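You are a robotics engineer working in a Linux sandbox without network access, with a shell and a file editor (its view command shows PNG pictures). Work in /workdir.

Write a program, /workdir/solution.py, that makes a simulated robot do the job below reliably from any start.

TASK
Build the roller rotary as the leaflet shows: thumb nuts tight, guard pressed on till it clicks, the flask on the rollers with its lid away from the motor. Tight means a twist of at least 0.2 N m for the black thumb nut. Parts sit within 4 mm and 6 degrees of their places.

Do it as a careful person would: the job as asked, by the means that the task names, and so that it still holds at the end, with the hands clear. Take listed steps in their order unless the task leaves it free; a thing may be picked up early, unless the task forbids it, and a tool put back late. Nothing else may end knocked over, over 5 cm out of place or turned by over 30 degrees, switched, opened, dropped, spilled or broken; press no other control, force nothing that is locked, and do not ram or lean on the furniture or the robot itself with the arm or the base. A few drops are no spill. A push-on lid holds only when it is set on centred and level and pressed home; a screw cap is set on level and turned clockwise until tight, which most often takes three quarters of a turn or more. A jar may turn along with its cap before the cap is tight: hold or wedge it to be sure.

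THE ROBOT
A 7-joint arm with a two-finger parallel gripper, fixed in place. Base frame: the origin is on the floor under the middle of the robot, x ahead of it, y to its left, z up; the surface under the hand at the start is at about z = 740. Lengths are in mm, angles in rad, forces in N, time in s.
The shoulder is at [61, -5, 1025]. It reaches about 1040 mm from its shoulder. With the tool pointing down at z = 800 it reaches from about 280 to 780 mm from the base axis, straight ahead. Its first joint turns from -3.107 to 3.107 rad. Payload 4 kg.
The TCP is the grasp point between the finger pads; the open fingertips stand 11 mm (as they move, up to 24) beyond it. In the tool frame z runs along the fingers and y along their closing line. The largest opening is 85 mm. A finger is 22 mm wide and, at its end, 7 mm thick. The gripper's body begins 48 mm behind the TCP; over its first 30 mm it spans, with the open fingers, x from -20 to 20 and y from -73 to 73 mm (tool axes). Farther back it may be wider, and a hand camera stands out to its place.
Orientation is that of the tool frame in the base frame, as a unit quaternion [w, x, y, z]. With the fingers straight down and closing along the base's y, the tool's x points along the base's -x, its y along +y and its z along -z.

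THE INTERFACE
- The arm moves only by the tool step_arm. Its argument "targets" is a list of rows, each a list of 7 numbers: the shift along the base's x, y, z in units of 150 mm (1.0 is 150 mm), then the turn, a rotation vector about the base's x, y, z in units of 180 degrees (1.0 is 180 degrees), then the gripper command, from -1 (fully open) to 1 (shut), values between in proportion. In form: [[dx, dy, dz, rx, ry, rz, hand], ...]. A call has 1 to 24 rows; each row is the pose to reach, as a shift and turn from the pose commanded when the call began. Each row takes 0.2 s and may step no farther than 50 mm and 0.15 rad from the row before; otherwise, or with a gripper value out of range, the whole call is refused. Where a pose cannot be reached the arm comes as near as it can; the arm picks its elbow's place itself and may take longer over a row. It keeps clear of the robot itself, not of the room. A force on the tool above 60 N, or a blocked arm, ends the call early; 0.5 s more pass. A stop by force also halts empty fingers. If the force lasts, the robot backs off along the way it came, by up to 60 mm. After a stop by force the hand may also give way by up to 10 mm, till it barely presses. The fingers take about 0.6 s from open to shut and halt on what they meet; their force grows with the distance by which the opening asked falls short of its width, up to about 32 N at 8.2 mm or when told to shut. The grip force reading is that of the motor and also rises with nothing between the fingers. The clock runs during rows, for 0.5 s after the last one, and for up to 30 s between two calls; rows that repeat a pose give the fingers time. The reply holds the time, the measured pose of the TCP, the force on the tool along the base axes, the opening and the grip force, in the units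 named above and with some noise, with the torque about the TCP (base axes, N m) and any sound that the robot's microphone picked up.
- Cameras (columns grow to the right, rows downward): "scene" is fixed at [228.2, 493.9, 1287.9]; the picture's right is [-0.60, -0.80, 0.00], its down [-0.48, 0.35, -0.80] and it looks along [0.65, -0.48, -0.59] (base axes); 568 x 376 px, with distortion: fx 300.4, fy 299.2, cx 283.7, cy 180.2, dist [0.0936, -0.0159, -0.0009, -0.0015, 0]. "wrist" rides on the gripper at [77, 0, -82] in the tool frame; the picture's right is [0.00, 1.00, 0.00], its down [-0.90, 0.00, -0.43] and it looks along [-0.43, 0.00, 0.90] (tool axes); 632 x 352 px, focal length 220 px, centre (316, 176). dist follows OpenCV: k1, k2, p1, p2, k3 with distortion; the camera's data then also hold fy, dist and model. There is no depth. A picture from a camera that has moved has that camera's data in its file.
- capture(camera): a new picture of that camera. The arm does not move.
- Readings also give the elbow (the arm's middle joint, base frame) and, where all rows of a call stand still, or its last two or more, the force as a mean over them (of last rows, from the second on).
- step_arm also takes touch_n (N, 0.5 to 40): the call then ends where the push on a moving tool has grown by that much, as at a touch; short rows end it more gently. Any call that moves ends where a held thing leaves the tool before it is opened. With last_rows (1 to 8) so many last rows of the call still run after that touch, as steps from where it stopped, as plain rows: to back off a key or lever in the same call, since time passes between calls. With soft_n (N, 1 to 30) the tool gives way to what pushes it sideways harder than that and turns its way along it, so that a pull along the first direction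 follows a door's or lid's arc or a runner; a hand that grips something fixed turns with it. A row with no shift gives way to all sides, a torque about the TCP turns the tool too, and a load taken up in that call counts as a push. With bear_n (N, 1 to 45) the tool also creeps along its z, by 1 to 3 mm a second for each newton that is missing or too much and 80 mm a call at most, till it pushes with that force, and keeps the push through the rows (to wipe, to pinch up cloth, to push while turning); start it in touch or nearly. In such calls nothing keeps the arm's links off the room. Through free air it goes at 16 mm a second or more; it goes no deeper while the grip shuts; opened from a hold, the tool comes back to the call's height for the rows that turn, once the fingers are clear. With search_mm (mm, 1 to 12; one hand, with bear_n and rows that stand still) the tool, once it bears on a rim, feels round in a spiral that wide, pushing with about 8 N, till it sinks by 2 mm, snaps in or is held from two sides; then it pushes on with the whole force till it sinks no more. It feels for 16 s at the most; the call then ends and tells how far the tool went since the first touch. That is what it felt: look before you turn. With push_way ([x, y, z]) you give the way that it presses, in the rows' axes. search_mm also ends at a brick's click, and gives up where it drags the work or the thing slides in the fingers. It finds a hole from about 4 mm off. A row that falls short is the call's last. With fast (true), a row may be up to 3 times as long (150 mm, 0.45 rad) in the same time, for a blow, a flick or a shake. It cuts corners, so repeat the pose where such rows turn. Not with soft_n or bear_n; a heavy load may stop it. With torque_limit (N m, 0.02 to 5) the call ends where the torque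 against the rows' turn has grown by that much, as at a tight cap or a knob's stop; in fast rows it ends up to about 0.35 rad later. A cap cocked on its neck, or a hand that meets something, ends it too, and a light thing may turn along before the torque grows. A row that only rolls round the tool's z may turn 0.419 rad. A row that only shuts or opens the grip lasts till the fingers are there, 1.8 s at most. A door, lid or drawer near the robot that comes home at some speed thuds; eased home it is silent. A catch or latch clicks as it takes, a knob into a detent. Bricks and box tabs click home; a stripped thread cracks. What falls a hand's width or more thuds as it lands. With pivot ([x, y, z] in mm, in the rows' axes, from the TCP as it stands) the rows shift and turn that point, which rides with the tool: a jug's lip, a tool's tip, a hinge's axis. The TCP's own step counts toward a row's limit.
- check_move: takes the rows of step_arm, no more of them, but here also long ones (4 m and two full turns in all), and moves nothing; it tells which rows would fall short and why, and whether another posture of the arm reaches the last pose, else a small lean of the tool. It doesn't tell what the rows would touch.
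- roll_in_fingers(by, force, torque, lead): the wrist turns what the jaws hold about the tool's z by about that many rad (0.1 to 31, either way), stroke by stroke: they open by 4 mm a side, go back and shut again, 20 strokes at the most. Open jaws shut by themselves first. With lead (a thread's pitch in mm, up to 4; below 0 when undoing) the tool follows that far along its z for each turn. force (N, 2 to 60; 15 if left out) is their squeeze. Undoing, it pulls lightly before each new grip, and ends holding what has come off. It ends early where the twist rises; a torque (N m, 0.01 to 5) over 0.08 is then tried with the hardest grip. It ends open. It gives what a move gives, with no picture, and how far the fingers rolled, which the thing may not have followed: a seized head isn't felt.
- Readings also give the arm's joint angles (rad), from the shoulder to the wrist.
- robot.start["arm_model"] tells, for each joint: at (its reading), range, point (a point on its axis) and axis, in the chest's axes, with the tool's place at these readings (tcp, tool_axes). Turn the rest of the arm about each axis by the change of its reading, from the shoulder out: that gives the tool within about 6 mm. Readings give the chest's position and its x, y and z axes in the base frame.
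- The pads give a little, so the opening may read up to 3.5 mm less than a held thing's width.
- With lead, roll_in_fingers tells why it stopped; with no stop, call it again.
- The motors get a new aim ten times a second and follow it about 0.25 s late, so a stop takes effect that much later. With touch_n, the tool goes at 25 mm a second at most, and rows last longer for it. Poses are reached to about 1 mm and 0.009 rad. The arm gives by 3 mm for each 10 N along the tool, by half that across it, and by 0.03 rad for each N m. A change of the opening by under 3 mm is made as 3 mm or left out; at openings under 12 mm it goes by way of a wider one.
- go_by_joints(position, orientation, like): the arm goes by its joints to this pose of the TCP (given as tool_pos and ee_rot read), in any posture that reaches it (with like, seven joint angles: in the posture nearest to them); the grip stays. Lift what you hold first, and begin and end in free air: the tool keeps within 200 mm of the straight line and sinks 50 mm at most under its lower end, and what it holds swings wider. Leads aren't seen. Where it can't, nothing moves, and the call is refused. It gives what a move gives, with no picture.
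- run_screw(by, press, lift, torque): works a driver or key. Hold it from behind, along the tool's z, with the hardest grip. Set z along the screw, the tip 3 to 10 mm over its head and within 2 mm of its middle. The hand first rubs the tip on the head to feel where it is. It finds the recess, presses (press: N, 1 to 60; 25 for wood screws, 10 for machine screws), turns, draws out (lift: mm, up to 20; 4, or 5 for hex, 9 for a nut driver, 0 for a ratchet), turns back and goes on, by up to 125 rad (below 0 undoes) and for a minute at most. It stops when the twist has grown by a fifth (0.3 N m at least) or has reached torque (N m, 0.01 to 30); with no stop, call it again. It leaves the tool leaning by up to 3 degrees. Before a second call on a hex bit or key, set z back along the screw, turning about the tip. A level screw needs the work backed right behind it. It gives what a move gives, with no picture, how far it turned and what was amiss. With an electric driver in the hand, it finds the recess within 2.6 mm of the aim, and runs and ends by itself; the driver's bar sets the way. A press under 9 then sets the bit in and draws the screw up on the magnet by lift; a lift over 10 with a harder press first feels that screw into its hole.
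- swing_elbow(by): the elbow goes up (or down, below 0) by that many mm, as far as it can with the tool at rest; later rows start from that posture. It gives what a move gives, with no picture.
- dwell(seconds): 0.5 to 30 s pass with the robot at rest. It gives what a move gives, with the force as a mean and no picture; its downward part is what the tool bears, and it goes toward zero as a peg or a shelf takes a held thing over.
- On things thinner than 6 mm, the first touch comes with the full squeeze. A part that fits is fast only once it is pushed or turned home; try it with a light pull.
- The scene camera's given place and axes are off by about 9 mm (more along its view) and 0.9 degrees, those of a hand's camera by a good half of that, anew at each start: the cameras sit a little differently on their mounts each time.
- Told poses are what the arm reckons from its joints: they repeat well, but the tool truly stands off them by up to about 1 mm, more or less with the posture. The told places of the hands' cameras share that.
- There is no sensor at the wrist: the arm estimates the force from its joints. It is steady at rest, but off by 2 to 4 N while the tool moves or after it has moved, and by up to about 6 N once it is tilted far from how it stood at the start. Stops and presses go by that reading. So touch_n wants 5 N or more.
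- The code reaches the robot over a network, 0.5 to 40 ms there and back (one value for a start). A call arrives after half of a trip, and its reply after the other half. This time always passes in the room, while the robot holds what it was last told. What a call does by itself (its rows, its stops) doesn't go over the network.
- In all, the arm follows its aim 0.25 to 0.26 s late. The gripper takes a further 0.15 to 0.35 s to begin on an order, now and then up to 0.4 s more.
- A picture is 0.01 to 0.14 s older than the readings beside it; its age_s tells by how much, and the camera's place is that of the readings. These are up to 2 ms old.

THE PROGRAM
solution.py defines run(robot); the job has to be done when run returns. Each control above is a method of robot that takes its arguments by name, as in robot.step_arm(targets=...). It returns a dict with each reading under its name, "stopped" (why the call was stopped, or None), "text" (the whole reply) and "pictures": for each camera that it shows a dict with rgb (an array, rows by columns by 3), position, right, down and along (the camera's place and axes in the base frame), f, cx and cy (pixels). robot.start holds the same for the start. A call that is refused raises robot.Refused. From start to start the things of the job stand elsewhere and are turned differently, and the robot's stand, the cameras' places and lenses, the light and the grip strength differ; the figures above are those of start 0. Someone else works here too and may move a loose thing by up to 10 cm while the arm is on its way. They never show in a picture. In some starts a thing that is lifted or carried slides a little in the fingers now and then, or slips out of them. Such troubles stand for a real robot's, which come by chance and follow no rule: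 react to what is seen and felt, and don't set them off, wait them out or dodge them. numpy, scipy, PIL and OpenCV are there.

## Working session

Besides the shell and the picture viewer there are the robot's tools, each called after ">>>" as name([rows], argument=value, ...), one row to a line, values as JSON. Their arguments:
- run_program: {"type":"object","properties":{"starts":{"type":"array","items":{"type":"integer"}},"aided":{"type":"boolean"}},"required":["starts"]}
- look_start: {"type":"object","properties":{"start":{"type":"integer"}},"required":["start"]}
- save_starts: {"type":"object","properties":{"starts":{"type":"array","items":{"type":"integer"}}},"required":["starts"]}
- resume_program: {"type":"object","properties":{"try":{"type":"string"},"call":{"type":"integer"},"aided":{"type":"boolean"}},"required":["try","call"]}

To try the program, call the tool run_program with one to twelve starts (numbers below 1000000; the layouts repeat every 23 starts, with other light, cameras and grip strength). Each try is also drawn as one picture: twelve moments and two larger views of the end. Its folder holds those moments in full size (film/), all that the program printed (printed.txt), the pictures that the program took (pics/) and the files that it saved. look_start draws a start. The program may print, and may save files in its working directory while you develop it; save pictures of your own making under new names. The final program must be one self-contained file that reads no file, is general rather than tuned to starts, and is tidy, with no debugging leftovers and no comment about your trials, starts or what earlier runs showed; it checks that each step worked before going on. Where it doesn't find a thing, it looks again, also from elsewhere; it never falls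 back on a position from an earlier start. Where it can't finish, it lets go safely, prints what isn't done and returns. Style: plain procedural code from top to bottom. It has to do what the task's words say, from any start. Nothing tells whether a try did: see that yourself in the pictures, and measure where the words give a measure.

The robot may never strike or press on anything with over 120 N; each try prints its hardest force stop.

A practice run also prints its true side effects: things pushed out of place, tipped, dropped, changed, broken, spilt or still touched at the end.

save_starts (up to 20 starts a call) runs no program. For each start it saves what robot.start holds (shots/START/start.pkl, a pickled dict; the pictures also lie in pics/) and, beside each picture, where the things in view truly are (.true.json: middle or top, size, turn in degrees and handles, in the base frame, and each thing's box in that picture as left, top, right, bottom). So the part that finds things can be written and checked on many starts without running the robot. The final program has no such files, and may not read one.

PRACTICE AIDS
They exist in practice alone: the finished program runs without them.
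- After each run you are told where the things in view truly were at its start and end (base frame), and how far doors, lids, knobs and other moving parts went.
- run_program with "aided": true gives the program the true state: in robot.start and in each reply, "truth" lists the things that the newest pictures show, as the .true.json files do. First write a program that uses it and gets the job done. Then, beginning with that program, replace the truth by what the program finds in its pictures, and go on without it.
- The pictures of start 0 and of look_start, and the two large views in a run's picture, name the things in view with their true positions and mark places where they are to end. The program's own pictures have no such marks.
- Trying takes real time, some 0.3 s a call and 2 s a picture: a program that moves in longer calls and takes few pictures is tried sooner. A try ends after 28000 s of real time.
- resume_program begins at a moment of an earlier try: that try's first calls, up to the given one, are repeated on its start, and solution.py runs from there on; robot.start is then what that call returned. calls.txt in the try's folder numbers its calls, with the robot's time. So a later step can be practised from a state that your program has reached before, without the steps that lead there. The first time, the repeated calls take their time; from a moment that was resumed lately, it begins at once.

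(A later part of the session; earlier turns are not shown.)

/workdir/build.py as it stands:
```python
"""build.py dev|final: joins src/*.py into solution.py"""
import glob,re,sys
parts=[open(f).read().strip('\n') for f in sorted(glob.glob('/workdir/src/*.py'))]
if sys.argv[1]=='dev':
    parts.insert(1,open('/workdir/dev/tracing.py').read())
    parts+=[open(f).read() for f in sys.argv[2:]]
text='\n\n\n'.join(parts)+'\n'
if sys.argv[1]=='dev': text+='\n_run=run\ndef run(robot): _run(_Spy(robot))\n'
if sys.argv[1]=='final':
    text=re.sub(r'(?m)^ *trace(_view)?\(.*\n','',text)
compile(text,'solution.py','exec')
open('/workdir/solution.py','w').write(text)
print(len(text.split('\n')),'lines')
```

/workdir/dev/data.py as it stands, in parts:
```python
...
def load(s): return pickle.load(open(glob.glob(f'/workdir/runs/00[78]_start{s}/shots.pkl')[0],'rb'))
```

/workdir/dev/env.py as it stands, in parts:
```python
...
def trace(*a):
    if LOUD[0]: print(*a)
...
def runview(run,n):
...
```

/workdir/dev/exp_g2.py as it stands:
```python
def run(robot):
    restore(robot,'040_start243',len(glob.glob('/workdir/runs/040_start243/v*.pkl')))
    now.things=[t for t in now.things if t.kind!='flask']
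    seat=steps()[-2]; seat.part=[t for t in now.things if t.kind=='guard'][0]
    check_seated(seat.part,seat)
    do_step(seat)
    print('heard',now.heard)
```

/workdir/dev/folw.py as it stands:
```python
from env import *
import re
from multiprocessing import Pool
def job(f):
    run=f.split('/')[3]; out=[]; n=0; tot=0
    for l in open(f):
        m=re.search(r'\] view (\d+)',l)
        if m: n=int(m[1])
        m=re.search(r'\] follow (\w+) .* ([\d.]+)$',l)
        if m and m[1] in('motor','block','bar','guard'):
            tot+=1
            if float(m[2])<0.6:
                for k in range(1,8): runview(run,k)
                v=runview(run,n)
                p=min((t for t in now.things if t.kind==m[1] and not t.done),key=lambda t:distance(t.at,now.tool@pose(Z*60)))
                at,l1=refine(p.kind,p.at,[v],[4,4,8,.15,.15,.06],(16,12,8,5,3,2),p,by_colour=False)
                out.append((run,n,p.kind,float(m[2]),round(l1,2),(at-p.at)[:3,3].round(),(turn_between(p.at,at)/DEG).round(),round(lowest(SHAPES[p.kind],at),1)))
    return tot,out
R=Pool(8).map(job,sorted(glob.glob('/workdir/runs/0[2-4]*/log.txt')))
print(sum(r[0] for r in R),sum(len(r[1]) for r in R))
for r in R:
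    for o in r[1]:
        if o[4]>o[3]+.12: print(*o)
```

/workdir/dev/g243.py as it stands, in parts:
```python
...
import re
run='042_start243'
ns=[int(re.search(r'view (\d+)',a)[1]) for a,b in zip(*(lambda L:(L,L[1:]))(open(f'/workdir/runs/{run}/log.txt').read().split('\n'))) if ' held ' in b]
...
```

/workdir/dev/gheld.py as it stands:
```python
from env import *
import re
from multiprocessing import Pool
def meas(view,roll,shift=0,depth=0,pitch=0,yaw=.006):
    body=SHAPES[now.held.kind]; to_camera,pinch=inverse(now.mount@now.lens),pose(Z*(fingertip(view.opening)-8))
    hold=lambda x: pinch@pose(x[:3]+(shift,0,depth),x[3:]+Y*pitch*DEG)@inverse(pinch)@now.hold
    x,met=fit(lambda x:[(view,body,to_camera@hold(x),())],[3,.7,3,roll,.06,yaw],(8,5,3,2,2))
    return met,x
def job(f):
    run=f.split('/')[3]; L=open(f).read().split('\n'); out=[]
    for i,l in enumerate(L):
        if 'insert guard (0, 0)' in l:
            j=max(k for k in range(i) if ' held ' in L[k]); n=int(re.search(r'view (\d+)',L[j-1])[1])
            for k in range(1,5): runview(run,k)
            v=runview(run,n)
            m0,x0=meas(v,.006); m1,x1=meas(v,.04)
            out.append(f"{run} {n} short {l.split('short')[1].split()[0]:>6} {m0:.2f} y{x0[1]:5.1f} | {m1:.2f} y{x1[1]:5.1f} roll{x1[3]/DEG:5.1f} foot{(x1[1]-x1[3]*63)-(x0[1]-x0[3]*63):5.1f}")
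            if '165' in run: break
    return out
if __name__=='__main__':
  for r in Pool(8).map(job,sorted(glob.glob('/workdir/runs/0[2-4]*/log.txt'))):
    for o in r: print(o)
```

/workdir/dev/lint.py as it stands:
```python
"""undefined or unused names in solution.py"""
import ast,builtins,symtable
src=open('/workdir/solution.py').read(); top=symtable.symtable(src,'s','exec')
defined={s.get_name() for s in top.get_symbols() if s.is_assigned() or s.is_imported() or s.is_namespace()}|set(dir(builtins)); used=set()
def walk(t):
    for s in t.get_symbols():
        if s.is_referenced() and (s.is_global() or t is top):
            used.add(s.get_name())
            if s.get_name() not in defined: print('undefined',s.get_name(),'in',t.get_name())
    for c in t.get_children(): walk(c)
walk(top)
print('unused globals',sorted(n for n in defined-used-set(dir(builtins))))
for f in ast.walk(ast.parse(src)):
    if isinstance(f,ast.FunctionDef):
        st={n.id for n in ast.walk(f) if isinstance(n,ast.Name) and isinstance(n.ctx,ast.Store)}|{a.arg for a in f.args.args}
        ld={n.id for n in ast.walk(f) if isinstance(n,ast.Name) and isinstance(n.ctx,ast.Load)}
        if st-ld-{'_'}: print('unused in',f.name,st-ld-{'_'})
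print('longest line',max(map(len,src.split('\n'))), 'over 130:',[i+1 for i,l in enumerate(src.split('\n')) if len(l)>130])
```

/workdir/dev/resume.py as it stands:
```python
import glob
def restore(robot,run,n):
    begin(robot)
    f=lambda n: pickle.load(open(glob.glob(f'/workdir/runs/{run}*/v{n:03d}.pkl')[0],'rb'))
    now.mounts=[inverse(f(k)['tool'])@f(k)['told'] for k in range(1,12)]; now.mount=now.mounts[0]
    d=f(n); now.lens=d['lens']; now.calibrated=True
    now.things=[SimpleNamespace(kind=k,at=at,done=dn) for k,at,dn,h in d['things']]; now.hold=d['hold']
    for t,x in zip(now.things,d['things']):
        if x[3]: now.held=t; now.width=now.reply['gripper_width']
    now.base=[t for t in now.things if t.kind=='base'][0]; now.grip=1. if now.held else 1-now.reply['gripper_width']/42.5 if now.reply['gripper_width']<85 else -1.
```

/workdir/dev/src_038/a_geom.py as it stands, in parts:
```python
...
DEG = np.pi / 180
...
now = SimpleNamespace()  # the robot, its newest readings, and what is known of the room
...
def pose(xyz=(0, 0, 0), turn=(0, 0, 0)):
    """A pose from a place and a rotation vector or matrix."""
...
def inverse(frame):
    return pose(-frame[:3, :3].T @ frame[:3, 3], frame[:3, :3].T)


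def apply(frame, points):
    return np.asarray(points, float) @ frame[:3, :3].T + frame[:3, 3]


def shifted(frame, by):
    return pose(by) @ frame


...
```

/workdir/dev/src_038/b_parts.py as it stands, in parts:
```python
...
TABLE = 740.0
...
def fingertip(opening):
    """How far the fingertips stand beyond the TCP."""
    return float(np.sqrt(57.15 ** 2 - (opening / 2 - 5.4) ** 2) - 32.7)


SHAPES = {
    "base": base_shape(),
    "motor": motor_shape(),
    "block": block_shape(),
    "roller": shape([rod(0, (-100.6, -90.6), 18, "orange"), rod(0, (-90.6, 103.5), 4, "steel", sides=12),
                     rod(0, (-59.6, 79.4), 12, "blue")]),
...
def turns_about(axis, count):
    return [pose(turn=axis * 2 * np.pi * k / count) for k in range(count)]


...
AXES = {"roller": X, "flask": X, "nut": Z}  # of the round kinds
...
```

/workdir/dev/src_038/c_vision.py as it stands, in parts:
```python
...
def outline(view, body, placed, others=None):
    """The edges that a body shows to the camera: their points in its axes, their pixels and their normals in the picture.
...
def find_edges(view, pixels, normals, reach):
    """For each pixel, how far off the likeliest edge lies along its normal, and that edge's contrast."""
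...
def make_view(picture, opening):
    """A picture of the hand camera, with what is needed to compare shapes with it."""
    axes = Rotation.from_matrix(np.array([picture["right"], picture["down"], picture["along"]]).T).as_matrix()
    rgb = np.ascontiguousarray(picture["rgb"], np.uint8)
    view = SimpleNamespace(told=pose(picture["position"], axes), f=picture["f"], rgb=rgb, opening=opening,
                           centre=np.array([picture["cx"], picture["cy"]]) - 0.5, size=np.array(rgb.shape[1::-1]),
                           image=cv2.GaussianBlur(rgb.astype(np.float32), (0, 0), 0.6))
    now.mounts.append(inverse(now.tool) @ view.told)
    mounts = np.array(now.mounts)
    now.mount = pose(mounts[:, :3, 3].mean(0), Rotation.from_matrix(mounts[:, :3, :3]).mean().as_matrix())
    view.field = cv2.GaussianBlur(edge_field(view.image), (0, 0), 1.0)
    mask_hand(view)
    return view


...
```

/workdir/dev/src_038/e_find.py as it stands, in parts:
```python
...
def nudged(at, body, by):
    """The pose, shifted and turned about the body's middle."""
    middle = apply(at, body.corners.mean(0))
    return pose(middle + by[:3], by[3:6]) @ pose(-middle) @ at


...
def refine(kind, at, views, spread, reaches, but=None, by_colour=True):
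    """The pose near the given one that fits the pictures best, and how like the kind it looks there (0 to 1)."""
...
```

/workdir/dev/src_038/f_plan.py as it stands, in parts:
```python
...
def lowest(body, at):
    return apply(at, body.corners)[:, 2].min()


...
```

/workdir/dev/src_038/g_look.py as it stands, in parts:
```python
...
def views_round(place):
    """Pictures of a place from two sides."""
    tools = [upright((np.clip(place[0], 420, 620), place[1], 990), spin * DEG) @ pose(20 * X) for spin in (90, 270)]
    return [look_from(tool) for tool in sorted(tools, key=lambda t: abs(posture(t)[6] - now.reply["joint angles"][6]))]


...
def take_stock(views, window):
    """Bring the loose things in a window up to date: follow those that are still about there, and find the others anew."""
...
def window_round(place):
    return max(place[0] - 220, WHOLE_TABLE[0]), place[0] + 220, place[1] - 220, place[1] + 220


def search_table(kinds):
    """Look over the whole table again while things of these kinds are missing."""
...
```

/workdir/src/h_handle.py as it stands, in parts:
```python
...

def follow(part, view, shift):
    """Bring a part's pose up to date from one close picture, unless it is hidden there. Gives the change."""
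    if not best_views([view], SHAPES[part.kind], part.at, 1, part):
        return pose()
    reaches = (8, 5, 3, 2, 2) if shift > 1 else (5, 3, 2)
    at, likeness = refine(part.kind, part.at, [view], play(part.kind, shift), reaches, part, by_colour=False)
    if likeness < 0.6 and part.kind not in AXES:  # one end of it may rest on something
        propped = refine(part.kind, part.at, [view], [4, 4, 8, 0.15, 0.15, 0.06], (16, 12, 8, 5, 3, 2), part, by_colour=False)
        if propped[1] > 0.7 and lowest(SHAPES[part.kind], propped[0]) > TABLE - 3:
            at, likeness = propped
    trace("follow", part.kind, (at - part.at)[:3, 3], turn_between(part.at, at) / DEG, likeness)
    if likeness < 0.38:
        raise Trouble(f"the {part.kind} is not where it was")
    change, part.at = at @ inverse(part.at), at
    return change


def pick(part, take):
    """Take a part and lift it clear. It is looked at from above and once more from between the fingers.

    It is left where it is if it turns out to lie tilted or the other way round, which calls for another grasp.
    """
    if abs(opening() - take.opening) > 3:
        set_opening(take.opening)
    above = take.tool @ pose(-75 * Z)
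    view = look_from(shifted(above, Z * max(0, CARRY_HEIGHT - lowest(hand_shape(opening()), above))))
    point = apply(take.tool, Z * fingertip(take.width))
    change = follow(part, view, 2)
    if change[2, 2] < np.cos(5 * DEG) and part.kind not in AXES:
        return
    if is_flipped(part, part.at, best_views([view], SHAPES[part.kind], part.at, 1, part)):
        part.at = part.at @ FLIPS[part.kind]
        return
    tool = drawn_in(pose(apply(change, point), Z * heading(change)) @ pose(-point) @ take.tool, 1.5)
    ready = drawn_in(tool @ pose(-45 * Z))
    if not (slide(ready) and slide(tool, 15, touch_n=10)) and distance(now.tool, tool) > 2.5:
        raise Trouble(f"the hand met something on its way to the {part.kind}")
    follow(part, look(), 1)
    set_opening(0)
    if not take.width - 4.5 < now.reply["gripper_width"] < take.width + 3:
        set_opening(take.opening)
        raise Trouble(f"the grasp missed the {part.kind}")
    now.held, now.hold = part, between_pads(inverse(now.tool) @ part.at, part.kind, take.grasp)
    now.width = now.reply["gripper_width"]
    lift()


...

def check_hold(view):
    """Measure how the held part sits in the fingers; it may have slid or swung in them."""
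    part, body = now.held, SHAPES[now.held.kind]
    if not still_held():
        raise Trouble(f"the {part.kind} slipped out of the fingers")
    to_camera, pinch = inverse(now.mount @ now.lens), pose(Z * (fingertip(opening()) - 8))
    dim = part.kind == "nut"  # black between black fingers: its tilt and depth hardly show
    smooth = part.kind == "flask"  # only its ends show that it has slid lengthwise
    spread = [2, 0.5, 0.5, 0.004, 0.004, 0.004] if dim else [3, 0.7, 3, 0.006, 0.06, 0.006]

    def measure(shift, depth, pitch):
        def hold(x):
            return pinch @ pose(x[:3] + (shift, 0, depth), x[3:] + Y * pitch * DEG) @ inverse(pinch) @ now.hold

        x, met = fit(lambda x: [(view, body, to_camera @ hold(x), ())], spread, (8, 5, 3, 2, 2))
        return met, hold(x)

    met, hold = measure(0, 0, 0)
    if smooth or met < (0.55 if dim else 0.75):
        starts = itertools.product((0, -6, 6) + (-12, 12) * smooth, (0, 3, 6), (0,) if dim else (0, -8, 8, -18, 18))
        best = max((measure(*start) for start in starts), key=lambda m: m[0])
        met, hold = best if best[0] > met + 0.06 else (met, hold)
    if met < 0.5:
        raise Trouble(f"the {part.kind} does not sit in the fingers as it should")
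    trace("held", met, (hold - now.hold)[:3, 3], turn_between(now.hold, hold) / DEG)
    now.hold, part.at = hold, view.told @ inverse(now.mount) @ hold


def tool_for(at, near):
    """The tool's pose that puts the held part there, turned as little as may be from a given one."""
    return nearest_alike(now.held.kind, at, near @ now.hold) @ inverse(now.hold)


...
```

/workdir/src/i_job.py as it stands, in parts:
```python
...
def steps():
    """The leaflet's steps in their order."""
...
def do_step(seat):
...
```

```bash
cd /workdir/dev && sed -n '/^def outline/,/^def fit/p' ../src/c_vision.py && cat > gheld2.py <<'E'
from gheld import *
import json
run='042_start243'
def cross(view,x,start):
    shift,depth,pitch=start; pinch=pose(Z*(fingertip(view.opening)-8))
    h=pinch@pose(x[:3]+(shift,0,depth),x[3:]+Y*pitch*DEG)@inverse(pinch)@now.hold
    _,px,nm=outline(view,SHAPES[now.held.kind],inverse(now.mount@now.lens)@h,())
    off,con=find_edges(view,px,nm,2); k=np.abs(nm[:,1])>.7
    return np.mean((np.abs(off[k])<1.5)*(con[k]>.05))
def report(v,name):
    S=list(itertools.product((0,-6,6),(0,3,6),(0,-8,8,-18,18)))
    for roll in(.006,.025):
        R=[(*meas(v,roll,*s),s) for s in S]; b=max(R,key=lambda r:r[0])
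        f=lambda r:f"{r[0]:.2f}/{cross(v,r[1],r[2]):.2f} {r[1][:3]+(r[2][0],0,r[2][1])} {r[1][3:5]/DEG+(0,r[2][2])}"
        print(name,roll,f(R[0]),'| best',f(b))
for k in range(1,5): runview(run,k)
for n in(5,12,19,20,27): report(runview(run,n),n)
v=runview('040_start243',92); report(v,'040'); mount=now.mount.copy()
d=json.load(open('/workdir/runs/039_start243/pics/366_wrist.json')); d['rgb']=cv2.imread('/workdir/runs/039_start243/pics/366_wrist.png')[...,::-1]
now.tool=pose(d['position'],Rotation.from_matrix(np.array([d['right'],d['down'],d['along']]).T).as_matrix())@inverse(mount)
report(make_view(d,v.opening),'039')
E
OMP_NUM_THREADS=1 python gheld2.py
```

```text
def outline(view, body, placed, others=None):
    """The edges that a body shows to the camera: their points in its axes, their pixels and their normals in the picture.

    With others, only those are given that nothing hides and that lie in the picture.
    """
    eye = inverse(placed)[:3, 3]
    to_eye = unit(eye - body.points)
    left, right = (to_eye * body.left).sum(1), (to_eye * body.right).sum(1)
    index = np.flatnonzero((left * right < 0) | (body.crease & (np.minimum(left, right) > 0.12)))
    if others is not None:
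        index = index[in_sight(view, apply(placed, body.points[index]), others)]
    index = index[~hidden(body.points[index], eye, body)]
    seen = apply(placed, body.points[index])
    pixels = project(view, seen)
    run = project(view, seen + body.tangents[index] @ placed[:3, :3].T) - pixels
    long = np.linalg.norm(run, axis=1) > 0.3 * view.f / np.linalg.norm(seen, axis=1)
    return body.points[index][long], pixels[long], unit(run[long])[:, ::-1] * (1, -1)


def find_edges(view, pixels, normals, reach):
    """For each pixel, how far off the likeliest edge lies along its normal, and that edge's contrast."""
    if not len(pixels):
        return np.zeros(0), np.zeros(0)
    steps = np.arange(-reach - 1.5, reach + 1.6, 0.5)
    line = pixels[:, None] + steps[:, None] * normals[:, None]
    aside = normals[:, None, ::-1] * (1, -1)
    profile = sum(sample(view.image, line + k * aside) for k in (-1, 0, 1)) / 3
    change = np.linalg.norm(profile[:, 4:] - profile[:, :-4], axis=2)
    contrast = change / (np.linalg.norm(profile[:, 4:] + profile[:, :-4], axis=2) / 2 + 25)
    before, at, after, steps = change[:, :-2], change[:, 1:-1], change[:, 2:], steps[3:-3]
    contrast = contrast[:, 1:-1] * ((at >= before) & (at > after))
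    best = (np.sqrt(contrast) * np.exp(-0.5 * (steps / reach) ** 2)).argmax(1)
    before, at, after, contrast = (a[np.arange(len(best)), best] for a in (before, at, after, contrast))
    return steps[best] + np.clip(0.25 * (after - before) / np.maximum(2 * at - before - after, 1e-6), -0.5, 0.5), contrast


def fit(sights, spread, reaches):
5 0.006 0.54/0.90 [ 0.05 -0.24 -1.05] [0.06 0.48] | best 0.75/0.71 [-2.11  0.61  3.35] [ 0.02 -2.82]
5 0.025 0.70/1.00 [ 0.26 -0.4  -1.19] [2.72 0.36] | best 0.74/0.71 [-1.46  0.57  2.47] [ 0.46 -2.36]
12 0.006 0.62/0.95 [-0.24 -0.34 -0.45] [0.03 0.22] | best 0.77/0.71 [-2.49  0.53  3.97] [ 0.04 -2.94]
12 0.025 0.69/1.00 [-0.21 -0.4  -0.46] [2.52 0.2 ] | best 0.78/0.67 [-2.24  0.5   3.57] [ 0.8  -2.58]
19 0.006 0.73/1.00 [ 0.26 -0.4  -0.3 ] [0.19 0.3 ] | best 0.73/1.00 [ 0.24 -0.39 -0.31] [0.22 0.31]
19 0.025 0.80/1.00 [ 0.27 -0.36 -0.3 ] [1.15 0.3 ] | best 0.81/1.00 [ 0.21 -0.35 -0.15] [1.17 0.31]
20 0.006 0.62/0.67 [-0.74  0.05  0.12] [0.17 0.97] | best 0.74/0.43 [-1.53  0.58  3.84] [ 0.09 -2.67]
20 0.025 0.70/0.76 [-0.36  0.18  0.58] [0.87 0.23] | best 0.85/0.67 [-1.75  0.66  0.67] [1.9  1.54]
27 0.006 0.77/1.00 [ 0.   -0.35 -0.77] [-0.18  0.07] | best 0.86/0.67 [-1.6   0.33  2.37] [ 0.03 -2.13]
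27 0.025 0.77/1.00 [ 0.02 -0.38 -0.85] [-0.53  0.1 ] | best 0.88/0.67 [-1.56  0.36  2.31] [ 0.23 -2.09]
040 0.006 0.76/1.00 [-0.51 -0.57  0.14] [0.01 0.66] | best 0.86/1.00 [ 6.41 -0.08 -0.22] [ 0.01 -5.68]
040 0.025 0.76/1.00 [-0.5  -0.55  0.13] [0.22 0.65] | best 0.84/1.00 [ 6.68 -0.09 -0.34] [ 0.09 -5.88]
039 0.006 0.73/0.95 [ 0.24 -0.26 -0.68] [0.01 0.25] | best 0.86/0.67 [-1.16  0.22  4.86] [-0.01  0.74]
039 0.025 0.73/0.95 [ 0.24 -0.24 -0.68] [0.2  0.24] | best 0.86/0.67 [-1.16  0.21  4.87] [-0.08  0.74]
```

```bash
cd /workdir && python - <<'E'
f='src/h_handle.py'; s=open(f).read()
s=s.replace('''    spread = [2, 0.5, 0.5, 0.004, 0.004, 0.004] if dim else [3, 0.7, 3, 0.006, 0.06, 0.006]
''','''    thin = part.kind == "guard"  # the pads don't square it, and just three short edges show that it has slid
    spread = [2, 0.5, 0.5, 0.004, 0.004, 0.004] if dim else [3, 0.7, 3, 0.02 if thin else 0.006, 0.06, 0.006]
''')
s=s.replace('''        return met, hold(x)
''','''        return (met + crosswise_share(view, body, to_camera @ hold(x))) / 2 if thin else met, hold(x)
''')
open(f,'w').write(s)
f='src/c_vision.py'; s=open(f).read()
s=s.replace('''def fit(sights, spread, reaches):''','''def crosswise_share(view, body, placed):
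    """Of a body's edges that run across the picture, the share that is met."""
    _, pixels, normals = outline(view, body, placed, ())
    offset, contrast = find_edges(view, pixels, normals, 2)
    across = np.abs(normals[:, 1]) > 0.7
    return (across & (np.abs(offset) < 1.5) & (contrast > 0.05)).sum() / max(across.sum(), 1)


def fit(sights, spread, reaches):''')
open(f,'w').write(s)
E
cd dev && cat > gheld3.py <<'E'
from env import *
import env,re
from multiprocessing import Pool
new=check_hold
src=open('/workdir/dev/src_038/h_handle.py').read()
exec(src[src.index('def check_hold'):src.index('def tool_for')].replace('def check_hold','def old'),vars(env)); old=env.old
def do(fn,v,h):
    now.hold=h.copy(); now.width=v.opening; now.reply={'gripper_width':v.opening+.01}
    try: fn(v); return now.hold
    except Trouble: return None
def err(a,b):
    if a is None or b is None: return 99
    P=np.array([(0,45,0),(0,-45,0)]); return np.linalg.norm(apply(a,P)-apply(b,P),axis=1).max()
def job(f):
    run=f.split('/')[3]; L=open(f).read().split('\n'); out=[]; rng=np.random.default_rng(1)
    for j,l in enumerate(L):
        if ' held ' in l and 'view' in L[j-1] and len(out)<4:
            n=int(re.search(r'view (\d+)',L[j-1])[1])
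            d=pickle.load(open(f'/workdir/runs/{run}/v{n:03d}.pkl','rb'))
            if [t[0] for t in d['things'] if t[3]]!=['guard']: continue
            for k in range(1,4): runview(run,k)
            v=runview(run,n); h=now.hold.copy(); a,b=do(old,v,h),do(new,v,h)
            pinch=pose(Z*(fingertip(v.opening)-8))
            s=pinch@pose((rng.uniform(-6,6),0,-rng.uniform(0,5)),Y*rng.uniform(-10,10)*DEG)@inverse(pinch)@h
            out.append((run,n,v.opening>10,err(a,b),err(h,a),err(h,b),err(do(old,v,s),a),err(do(new,v,s),b)))
    return out
R=sum(Pool(8).map(job,sorted(glob.glob('/workdir/runs/0[2-4]*/log.txt'))),[])
for roof in(True,False):
    A=np.array([r[3:] for r in R if r[2]==roof]); print('roof',roof,len(A),'median',np.median(A,0),'>3mm',(A>3).sum(0),'fail',(A==99).sum(0))
for r in R:
    if r[3]>2: print(r[:3],np.array(r[3:]))
E
OMP_NUM_THREADS=1 python gheld3.py
```

```text
roof True 48 median [0.14 0.99 0.98 1.17 0.41] >3mm [ 4  5  2 13 10] fail [0 0 0 0 0]
roof False 79 median [0.32 0.92 1.08 0.19 0.37] >3mm [1 3 2 3 5] fail [0 0 0 0 0]
('036_start192', 172, True) [11.82 11.84  0.22  0.78 11.  ]
('040_start243', 83, False) [11.7  13.95  2.7   0.09  0.29]
('042_start243', 5, True) [10.15  7.83  3.59  2.02  0.41]
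('042_start243', 12, True) [ 9.73  8.58  3.09 10.71  0.12]
('042_start243', 20, True) [ 7.05  7.56  1.23 33.52  2.82]
```

```bash
cd /workdir && python build.py dev dev/resume.py dev/exp_g2.py; n=$(ls runs/039_start246/pics | grep wrist.png | grep -v ^000 | grep -n ^394 | cut -d: -f1); grep capture runs/039_start246/calls.txt | sed -n "$((n-1)),$((n+1))p"
```

```text
1818 lines
342 1332.6 s capture
346 1340.5 s capture
349 1346.8 s capture
```

>>> resume_program(try="039_start243", call=327)

```text
start 243: the program ran to its end; ended at 1380 s after 64 calls; force stops 0; side effects: none; picture: runs/043_start243/film.png
truly, at the start (base frame, mm): rotary base middle [606.0, 127.0, 780.0], turned -105.0 degrees; drive motor middle [721.0, -250.0, 761.0], turned 82.0 degrees; bearing block middle [538.0, -299.0, 765.0], turned 23.0 degrees; keeper bar middle [598.0, -227.0, 745.0], turned -1.0 degrees; bearing block middle [669.0, -113.0, 765.0], turned -47.0 degrees; keeper bar middle [355.0, -188.0, 745.0], turned 157.0 degrees; blue roller middle [559.0, 420.0, 765.0], turned -90.0 degrees; blue roller middle [348.0, 199.0, 755.0], turned 90.0 degrees; steel flask middle [821.0, 449.0, 767.0], turned -102.0 degrees; black thumb nut middle [627.0, 526.0, 750.0], turned 134.0 degrees; black thumb nut middle [467.0, -180.0, 750.0], turned 104.0 degrees; black thumb nut middle [486.0, -107.0, 750.0], turned -78.0 degrees; black thumb nut middle [407.0, 159.0, 750.0], turned 87.0 degrees; wheel guard middle [367.0, -81.0, 751.0], turned 46.0 degrees
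truly, at the end (base frame, mm): rotary base middle [607.0, 127.0, 780.0], turned -105.0 degrees; drive motor middle [633.0, 221.0, 773.0], turned -105.0 degrees; bearing block middle [576.0, 14.0, 777.0], turned -15.0 degrees; keeper bar middle [619.0, 172.0, 807.0], turned 165.0 degrees; bearing block middle [619.0, 172.0, 777.0], turned -15.0 degrees; keeper bar middle [576.0, 14.0, 807.0], turned 165.0 degrees; blue roller middle [620.0, 97.0, 793.0], turned -105.0 degrees; blue roller middle [581.0, 109.0, 793.0], turned -105.0 degrees; steel flask middle [821.0, 449.0, 767.0], turned -102.0 degrees; black thumb nut middle [534.0, 25.0, 822.0], turned 62.0 degrees; black thumb nut middle [617.0, 3.0, 822.0], turned 105.0 degrees; black thumb nut middle [578.0, 183.0, 822.0], turned -78.0 degrees; black thumb nut middle [661.0, 161.0, 822.0], turned 45.0 degrees; wheel guard middle [626.0, 198.0, 785.0], turned -106.0 degrees; rotary leaflet middle [844.0, 139.0, 873.0], turned -88.0 degrees; roller rest middle [628.0, 418.0, 749.0], turned -90.0 degrees
Trouble with the guard clicked on: the guard did not click and was set on anew.
heard snap
```

```bash
cd /workdir && cat > dev/exp_g3.py <<'E'
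def run(robot):
    restore(robot,'040_start246',len(glob.glob('/workdir/runs/040_start246/v*.pkl')))
    now.things=[t for t in now.things if t.kind not in('flask','guard')]
    take_stock(views_round((500,130)),window_round((500,130)))
    search_table(['flask'])
    do_step(steps()[-2])
    print('heard',now.heard)
E
python build.py dev dev/resume.py dev/exp_g3.py
```

```text
1818 lines
```

>>> resume_program(try="039_start246", call=346)

```text
start 246: the program ran to its end; ended at 1627 s after 137 calls; force stops 0; side effects: none; picture: runs/044_start246/film.png
truly, at the start (base frame, mm): rotary base middle [608.0, 110.0, 780.0], turned -90.0 degrees; drive motor middle [718.0, -20.0, 761.0], turned -120.0 degrees; bearing block middle [544.0, -309.0, 765.0], turned 60.0 degrees; keeper bar middle [683.0, -168.0, 745.0], turned 146.0 degrees; bearing block middle [428.0, 9.0, 765.0], turned 61.0 degrees; keeper bar middle [401.0, -103.0, 745.0], turned 140.0 degrees; blue roller middle [545.0, 425.0, 765.0], turned -100.0 degrees; blue roller middle [606.0, 414.0, 765.0], turned -100.0 degrees; steel flask middle [448.0, 333.0, 767.0], turned 70.0 degrees; black thumb nut middle [717.0, 146.0, 750.0], turned -39.0 degrees; black thumb nut middle [550.0, -174.0, 750.0], turned 150.0 degrees; black thumb nut middle [502.0, 129.0, 750.0], turned 138.0 degrees; black thumb nut middle [504.0, -44.0, 750.0], turned 13.0 degrees; wheel guard middle [366.0, -227.0, 751.0], turned -173.0 degrees
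truly, at the end (base frame, mm): rotary base middle [608.0, 110.0, 780.0], turned -90.0 degrees; drive motor middle [608.0, 208.0, 773.0], turned -90.0 degrees; bearing block middle [607.0, -6.0, 777.0], turned 180.0 degrees; keeper bar middle [607.0, 158.0, 807.0], turned 180.0 degrees; bearing block middle [608.0, 157.0, 777.0], turned 0.0 degrees; keeper bar middle [607.0, -6.0, 807.0], turned 180.0 degrees; blue roller middle [629.0, 85.0, 793.0], turned -90.0 degrees; blue roller middle [587.0, 85.0, 793.0], turned -90.0 degrees; steel flask middle [448.0, 333.0, 767.0], turned 70.0 degrees; black thumb nut middle [565.0, -7.0, 822.0], turned -74.0 degrees; black thumb nut middle [651.0, -7.0, 822.0], turned 141.0 degrees; black thumb nut middle [651.0, 157.0, 822.0], turned 135.0 degrees; black thumb nut middle [565.0, 157.0, 822.0], turned -107.0 degrees; wheel guard middle [608.0, 184.0, 785.0], turned -90.0 degrees; roller rest middle [610.0, 412.0, 749.0], turned -100.0 degrees; rotary leaflet middle [871.0, 100.0, 873.0], turned -89.0 degrees
truly, parts that move: brown gift box left lid wing turns from 90 (shut) to 0 (open) degrees: 0 at the start, 0 to 0 on the way, 0 at the end; brown gift box lid flap turns from 90 (shut) to 0 (open) degrees: 0 at the start, 0 to 0 on the way, 0 at the end
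Trouble with the guard clicked on: the guard is not where it was.
Trouble with the guard clicked on: the guard is not where it was.
Trouble with the guard clicked on: the guard is not where it was.
Trouble with the guard clicked on: the guard is not where it was.
Trouble with the guard clicked on: the guard is not where it was.
Trouble with the guard clicked on: the guard is not where it was.
heard snap
```

```bash
cd /workdir && cp dev/final_038.py solution.py && grep -v ' send \| travel \| press ' runs/044_start246/log.txt | grep -B1 'follow\|route\|TROUBLE' | grep -v '^--\|stock' | cut -c1-150 | head -60
```

```text
[1349|1820] route guard [486.    59.01 751.69] stage [array([-109.66,  -45.83,    6.41]), array([-120.  ,   38.97,  -22.5 ])] 24 24
[1368|1828] view 3 call 9
[1368|1828] follow guard [-0.32  0.15  0.33] [ 0.02 -0.03 -0.51] 0.42
[1371|1830] view 4 call 12
[1371|1830] follow guard [1.12 0.26 0.39] [-0.03 -0.07  0.62] 0.30
[1371|1830] TROUBLE the guard is not where it was
[1386|1842] route guard [486.86  59.7  752.59] stage [array([-109.19,  -45.02,    8.17]), array([-120.  ,   38.97,  -22.5 ])] 24 24
[1401|1848] view 7 call 23
[1401|1848] follow guard [-1.07  0.83  0.21] [ 0.04 -0.   -2.07] 0.42
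[1405|1849] view 8 call 26
[1405|1849] follow guard [ 0.74 -0.36 -0.15] [-0.01  0.05  0.43] 0.34
[1405|1849] TROUBLE the guard is not where it was
[1420|1860] route guard [487.11  59.82 753.13] stage [array([-109.01,  -45.05,    8.03]), array([-120.  ,   38.97,  -22.5 ])] 24 24
[1435|1866] view 11 call 38
[1435|1866] follow guard [-1.41  1.73  0.26] [-0.01 -0.06 -2.56] 0.45
[1438|1868] view 12 call 41
[1438|1868] follow guard [ 0.5  -0.91 -0.19] [0.03 0.12 0.49] 0.28
[1438|1868] TROUBLE the guard is not where it was
[1452|1878] route guard [487.14  59.6  753.9 ] stage [array([-109.09,  -45.11,    7.98]), array([-120.  ,   38.97,  -22.5 ])] 24 24
[1467|1884] view 15 call 52
[1467|1884] follow guard [-1.2   1.98 -0.06] [ 0.01 -0.03 -2.59] 0.44
[1470|1885] view 16 call 55
[1470|1885] follow guard [-0.12 -0.37 -0.13] [0.01 0.02 0.09] 0.30
[1470|1885] TROUBLE the guard is not where it was
[1485|1897] route guard [486.64  59.3  754.1 ] stage [array([-109.39,  -45.12,    8.14]), array([-120.  ,   38.97,  -22.5 ])] 24 24
[1500|1903] view 19 call 67
[1500|1903] follow guard [-1.18  2.35 -0.06] [-0.01 -0.04 -2.43] 0.44
[1504|1905] view 20 call 70
[1504|1905] follow guard [-0.38  0.41  0.3 ] [-0.03 -0.05 -0.84] 0.27
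[1504|1905] TROUBLE the guard is not where it was
[1519|1916] route guard [486.94  59.46 754.11] stage [array([-108.93,  -45.25,    7.71]), array([-120.  ,   38.97,  -22.5 ])] 24 24
[1534|1922] view 23 call 82
[1534|1922] follow guard [-1.19  1.76 -0.24] [-0.   -0.03 -2.71] 0.41
[1537|1924] view 24 call 85
[1537|1924] follow guard [-0.03 -0.01  0.01] [ 0.01 -0.01  0.17] 0.27
[1537|1924] TROUBLE the guard is not where it was
[1553|1935] route guard [487.51  59.4  754.12] stage [array([-108.86,  -45.32,    7.58]), array([-120.  ,   38.97,  -22.5 ])] 24 24
[1567|1941] view 27 call 97
[1567|1941] follow guard [-1.63  1.99 -0.07] [ 0.02 -0.01 -2.73] 0.40
[1571|1943] view 28 call 100
[1571|1943] follow guard [ 0.97 -2.71  4.92] [-3.73 -7.3   0.51] 0.88
[1581|1954] held 0.95 [1.79 0.81 1.12] [ 0.08  3.63 -0.11]
[1588|1958] route guard [ 549.71 -182.78  740.17] direct [array([150.2 ,  -0.28,  -0.13]), array([179.95,   0.  ,  -0.  ])] 42 34
[1595|1961] view 30 call 112
[1595|1961] follow guard [-1.98 -0.91  0.05] [0.03 0.03 0.06] 0.94
[1598|1963] view 31 call 115
[1598|1963] follow guard [-0.38  0.29 -0.04] [ 0.01 -0.01  0.01] 0.85
```

```bash
cd /workdir && python - <<'E'
f='src/h_handle.py'; s=open(f).read()
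a=s.index("    if likeness < 0.6 and part.kind not in AXES:"); b=s.index('    trace("follow"')
s=s[:a]+'''    if likeness < 0.6 and part.kind not in AXES:
        at, likeness = max(fit_propped(part, view), key=lambda f: f[1], default=(at, likeness))
'''+s[b:]
s=s.replace('''def follow(part, view, shift):''','''def fit_propped(part, view):
    """The poses with one side raised, as on the edge of something, that fit a picture well; each with its likeness."""
    body = SHAPES[part.kind]
    for axis in (0 * X, *(turn[:3, 0] for turn in turns_about(Z, 6))):
        tilted = nudged(part.at, body, np.r_[0, 0, 0, axis * 8 * DEG])
        tilted = shifted(tilted, Z * (lowest(body, part.at) - lowest(body, tilted)))
        at, likeness = refine(part.kind, tilted, [view], [4, 4, 6, 0.1, 0.1, 0.06], (14, 9, 5, 3, 2), part, by_colour=False)
        if likeness > 0.7 and lowest(body, at) > TABLE - 3:
            yield at, likeness


def follow(part, view, shift):''')
open(f,'w').write(s)
E
cd dev && python - <<'E'
s=open('folw.py').read()
s=s.replace("at,l1=refine(p.kind,p.at,[v],[4,4,8,.15,.15,.06],(16,12,8,5,3,2),p,by_colour=False)","at,l1=max(fit_propped(p,v),key=lambda f:f[1],default=(p.at,0))")
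s=s.replace("        if o[4]>o[3]+.12: print(*o)","        if o[4] or '044' in o[0]: print(*o)")
open('folw.py','w').write(s)
E
time OMP_NUM_THREADS=1 python folw.py
```

```text
1412 63
020_start138 22 motor 0.52 0.82 [ 0.  0. -0.] [0. 0. 0.] 739.9
020_start154 15 motor 0.47 0.77 [-0.  0.  0.] [-1.  0.  0.] 740.5
020_start156 15 motor 0.55 0.84 [ 0.  0. -0.] [ 0.  1. -1.] 740.2
022_start161 39 block 0.33 0.82 [ 9. -2.  6.] [-1. -8.  1.] 738.9
022_start161 43 block 0.43 0.77 [ 9. -1.  6.] [-1. -8.  1.] 738.9
022_start167 37 block 0.53 0.85 [ 0. -0.  2.] [-1.  0.  0.] 740.3
022_start167 41 block 0.47 0.9 [1. 1. 1.] [-0.  0.  1.] 740.2
022_start176 59 block 0.53 0.96 [-1.  1.  2.] [-4. -4.  1.] 739.6
022_start176 60 block 0.52 0.91 [ 1. -0.  1.] [-4. -4.  0.] 739.3
022_start176 228 guard 0.34 1.0 [ 2.  1. 15.] [-12.  -5.   1.] 741.1
022_start176 232 guard 0.53 0.97 [-1.  4. 13.] [-12.  -6.   0.] 739.2
026_start162 26 block 0.58 0.96 [1. 2. 6.] [ 8.  2. -0.] 739.1
026_start162 27 block 0.28 0.99 [3. 2. 6.] [ 8.  2. -0.] 739.7
026_start165 27 block 0.28 0.9 [ 9. -3.  6.] [-2. -8.  0.] 738.9
026_start165 31 block 0.38 0.92 [ 8. -3.  5.] [-2. -8.  0.] 738.8
026_start165 35 block 0.42 0.88 [ 8. -3.  5.] [-2. -8.  0.] 738.7
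026_start165 47 block 0.55 0.96 [ 0.  0. -2.] [-12.   1.  -1.] 739.2
026_start165 48 block 0.49 0.99 [ 0. -2. -3.] [-12.   2.   0.] 739.0
026_start174 159 guard 0.48 0.88 [0. 0. 5.] [ 6. -7.  0.] 739.9
026_start174 160 guard 0.55 0.92 [ 0. -1.  5.] [ 6. -7. -1.] 739.9
026_start177 48 block 0.56 0.87 [ 0. -1.  6.] [ 0. -7. -0.] 739.7
026_start177 49 block 0.45 0.92 [2. 1. 6.] [-0. -6.  0.] 739.6
029_start204 63 guard 0.55 0.74 [ 0.  0. -1.] [-1.  1. -0.] 739.6
036_start183 29 block 0.55 0.91 [-0.  1.  7.] [8. 0. 0.] 739.7
036_start183 30 block 0.42 0.9 [ 2. -0.  6.] [ 8.  0. -1.] 739.6
036_start183 43 block 0.56 0.88 [ 2.  2. -3.] [ 3. -3. -0.] 738.8
036_start183 44 block 0.49 0.76 [ 3.  2. -1.] [ 2. -4.  0.] 739.3
037_start171 111 bar 0.48 0.83 [-1.  0.  1.] [-13.  -2.  -6.] 746.0
037_start171 112 bar 0.42 0.73 [-0. -1.  1.] [8. 4. 5.] 742.1
044_start246 3 guard 0.42 0.84 [ 1. -1.  6.] [-4. -8. -1.] 739.9
044_start246 4 guard 0.3 0.85 [ 2. -1.  7.] [-4. -8.  1.] 740.9
044_start246 7 guard 0.42 0.84 [-0. -2.  5.] [-4. -8. -2.] 740.0
044_start246 8 guard 0.34 0.82 [ 1. -2.  6.] [-4. -8.  0.] 740.7
044_start246 11 guard 0.45 0.83 [-0. -2.  5.] [-4. -8. -3.] 739.7
044_start246 12 guard 0.28 0.78 [ 1. -3.  6.] [-4. -7.  0.] 740.9
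044_start246 15 guard 0.44 0.91 [-0. -1.  5.] [-4. -8. -2.] 739.9
044_start246 16 guard 0.3 0.82 [ 1. -3.  4.] [-3. -8.  0.] 739.8
044_start246 19 guard 0.44 0.9 [ 0. -1.  4.] [-4. -8. -2.] 739.7
044_start246 20 guard 0.27 0.81 [ 2. -3.  5.] [-4. -8.  1.] 740.8
044_start246 23 guard 0.41 0.9 [-0. -1.  5.] [-4. -8. -3.] 740.1
044_start246 24 guard 0.27 0.84 [ 2. -3.  4.] [-3. -8.  1.] 740.0
044_start246 27 guard 0.4 0.89 [-1. -1.  4.] [-4. -7. -3.] 739.9
real	0m17.339s
user	0m25.197s
sys	0m3.380s
```

```bash
cd /workdir && python build.py dev dev/resume.py dev/exp_g3.py
```

```text
1827 lines
```

>>> resume_program(try="039_start246", call=346)

```text
start 246: the program ran to its end; ended at 1487 s after 72 calls; force stops 0; side effects: none; picture: runs/045_start246/film.png
truly, at the start (base frame, mm): rotary base middle [608.0, 110.0, 780.0], turned -90.0 degrees; drive motor middle [718.0, -20.0, 761.0], turned -120.0 degrees; bearing block middle [544.0, -309.0, 765.0], turned 60.0 degrees; keeper bar middle [683.0, -168.0, 745.0], turned 146.0 degrees; bearing block middle [428.0, 9.0, 765.0], turned 61.0 degrees; keeper bar middle [401.0, -103.0, 745.0], turned 140.0 degrees; blue roller middle [545.0, 425.0, 765.0], turned -100.0 degrees; blue roller middle [606.0, 414.0, 765.0], turned -100.0 degrees; steel flask middle [448.0, 333.0, 767.0], turned 70.0 degrees; black thumb nut middle [717.0, 146.0, 750.0], turned -39.0 degrees; black thumb nut middle [550.0, -174.0, 750.0], turned 150.0 degrees; black thumb nut middle [502.0, 129.0, 750.0], turned 138.0 degrees; black thumb nut middle [504.0, -44.0, 750.0], turned 13.0 degrees; wheel guard middle [366.0, -227.0, 751.0], turned -173.0 degrees
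truly, at the end (base frame, mm): rotary base middle [608.0, 110.0, 780.0], turned -90.0 degrees; drive motor middle [608.0, 208.0, 773.0], turned -90.0 degrees; bearing block middle [607.0, -6.0, 777.0], turned 180.0 degrees; keeper bar middle [607.0, 158.0, 807.0], turned 180.0 degrees; bearing block middle [608.0, 157.0, 777.0], turned 0.0 degrees; keeper bar middle [607.0, -6.0, 807.0], turned 180.0 degrees; blue roller middle [629.0, 85.0, 793.0], turned -90.0 degrees; blue roller middle [587.0, 85.0, 793.0], turned -90.0 degrees; steel flask middle [448.0, 333.0, 767.0], turned 70.0 degrees; black thumb nut middle [565.0, -7.0, 822.0], turned -74.0 degrees; black thumb nut middle [651.0, -7.0, 822.0], turned 141.0 degrees; black thumb nut middle [651.0, 157.0, 822.0], turned 135.0 degrees; black thumb nut middle [565.0, 157.0, 822.0], turned -107.0 degrees; wheel guard middle [608.0, 184.0, 785.0], turned -90.0 degrees; roller rest middle [610.0, 412.0, 749.0], turned -100.0 degrees; rotary leaflet middle [871.0, 100.0, 873.0], turned -89.0 degrees
truly, parts that move: brown gift box left lid wing turns from 90 (shut) to 0 (open) degrees: 0 at the start, 0 to 0 on the way, 0 at the end; brown gift box lid flap turns from 90 (shut) to 0 (open) degrees: 0 at the start, 0 to 0 on the way, 0 at the end
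heard snap
```

```bash
cd /workdir && python build.py final && cp solution.py dev/final_046.py && python dev/lint.py; diff dev/final_038.py solution.py; grep -n "trace\|pickle\|open(\|truth" solution.py; awk 'length>128' solution.py | wc -l
```

```text
1742 lines
unused globals ['run']
longest line 128 over 130: []
371a372,379
> def crosswise_share(view, body, placed):
>     """Of a body's edges that run across the picture, the share that is met."""
>     _, pixels, normals = outline(view, body, placed, ())
>     offset, contrast = find_edges(view, pixels, normals, 2)
>     across = np.abs(normals[:, 1]) > 0.7
>     return (across & (np.abs(offset) < 1.5) & (contrast > 0.05)).sum() / max(across.sum(), 1)
> 
> 
1308a1317,1327
> def fit_propped(part, view):
>     """The poses with one side raised, as on the edge of something, that fit a picture well; each with its likeness."""
>     body = SHAPES[part.kind]
>     for axis in (0 * X, *(turn[:3, 0] for turn in turns_about(Z, 6))):
>         tilted = nudged(part.at, body, np.r_[0, 0, 0, axis * 8 * DEG])
>         tilted = shifted(tilted, Z * (lowest(body, part.at) - lowest(body, tilted)))
>         at, likeness = refine(part.kind, tilted, [view], [4, 4, 6, 0.1, 0.1, 0.06], (14, 9, 5, 3, 2), part, by_colour=False)
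>         if likeness > 0.7 and lowest(body, at) > TABLE - 3:
>             yield at, likeness
> 
> 
1314a1334,1335
>     if likeness < 0.6 and part.kind not in AXES:
>         at, likeness = max(fit_propped(part, view), key=lambda f: f[1], default=(at, likeness))
1324c1345
<     It is left where it is if it turns out to lie the other way round.
---
>     It is left where it is if it turns out to lie tilted or the other way round, which calls for another grasp.
1331a1353,1354
>     if change[2, 2] < np.cos(5 * DEG) and part.kind not in AXES:
>         return
1386c1409,1410
<     spread = [2, 0.5, 0.5, 0.004, 0.004, 0.004] if dim else [3, 0.7, 3, 0.006, 0.06, 0.006]
---
>     thin = part.kind == "guard"  # the pads don't square it, and just three short edges show that it has slid
>     spread = [2, 0.5, 0.5, 0.004, 0.004, 0.004] if dim else [3, 0.7, 3, 0.02 if thin else 0.006, 0.06, 0.006]
1393c1417
<         return met, hold(x)
---
>         return (met + crosswise_share(view, body, to_camera @ hold(x))) / 2 if thin else met, hold(x)
1555c1579
<         step("the guard clicked on", "guard", pose((CLIP_X, 0, PLATE_TOP)), 76, 10, drop=3, slack=2, finish=press_home),
---
>         step("the guard clicked on", "guard", pose((CLIP_X, 0, PLATE_TOP)), 76, 10, drop=3, slack=0, finish=press_home),
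1640,1641c1664,1667
<     if "snap" not in now.heard:
<         raise Trouble("the guard did not click")
---
>     if "snap" not in now.heard:  # a leg may stand on the rim of its clip
>         part.done = False
>         set_in(part, seat)
>         raise Trouble("the guard did not click and was set on anew")
1391:    best = max((at @ turn for turn in ALIKE[kind]), key=lambda p: np.trace(p[:3, :3].T @ other[:3, :3]))
0
```

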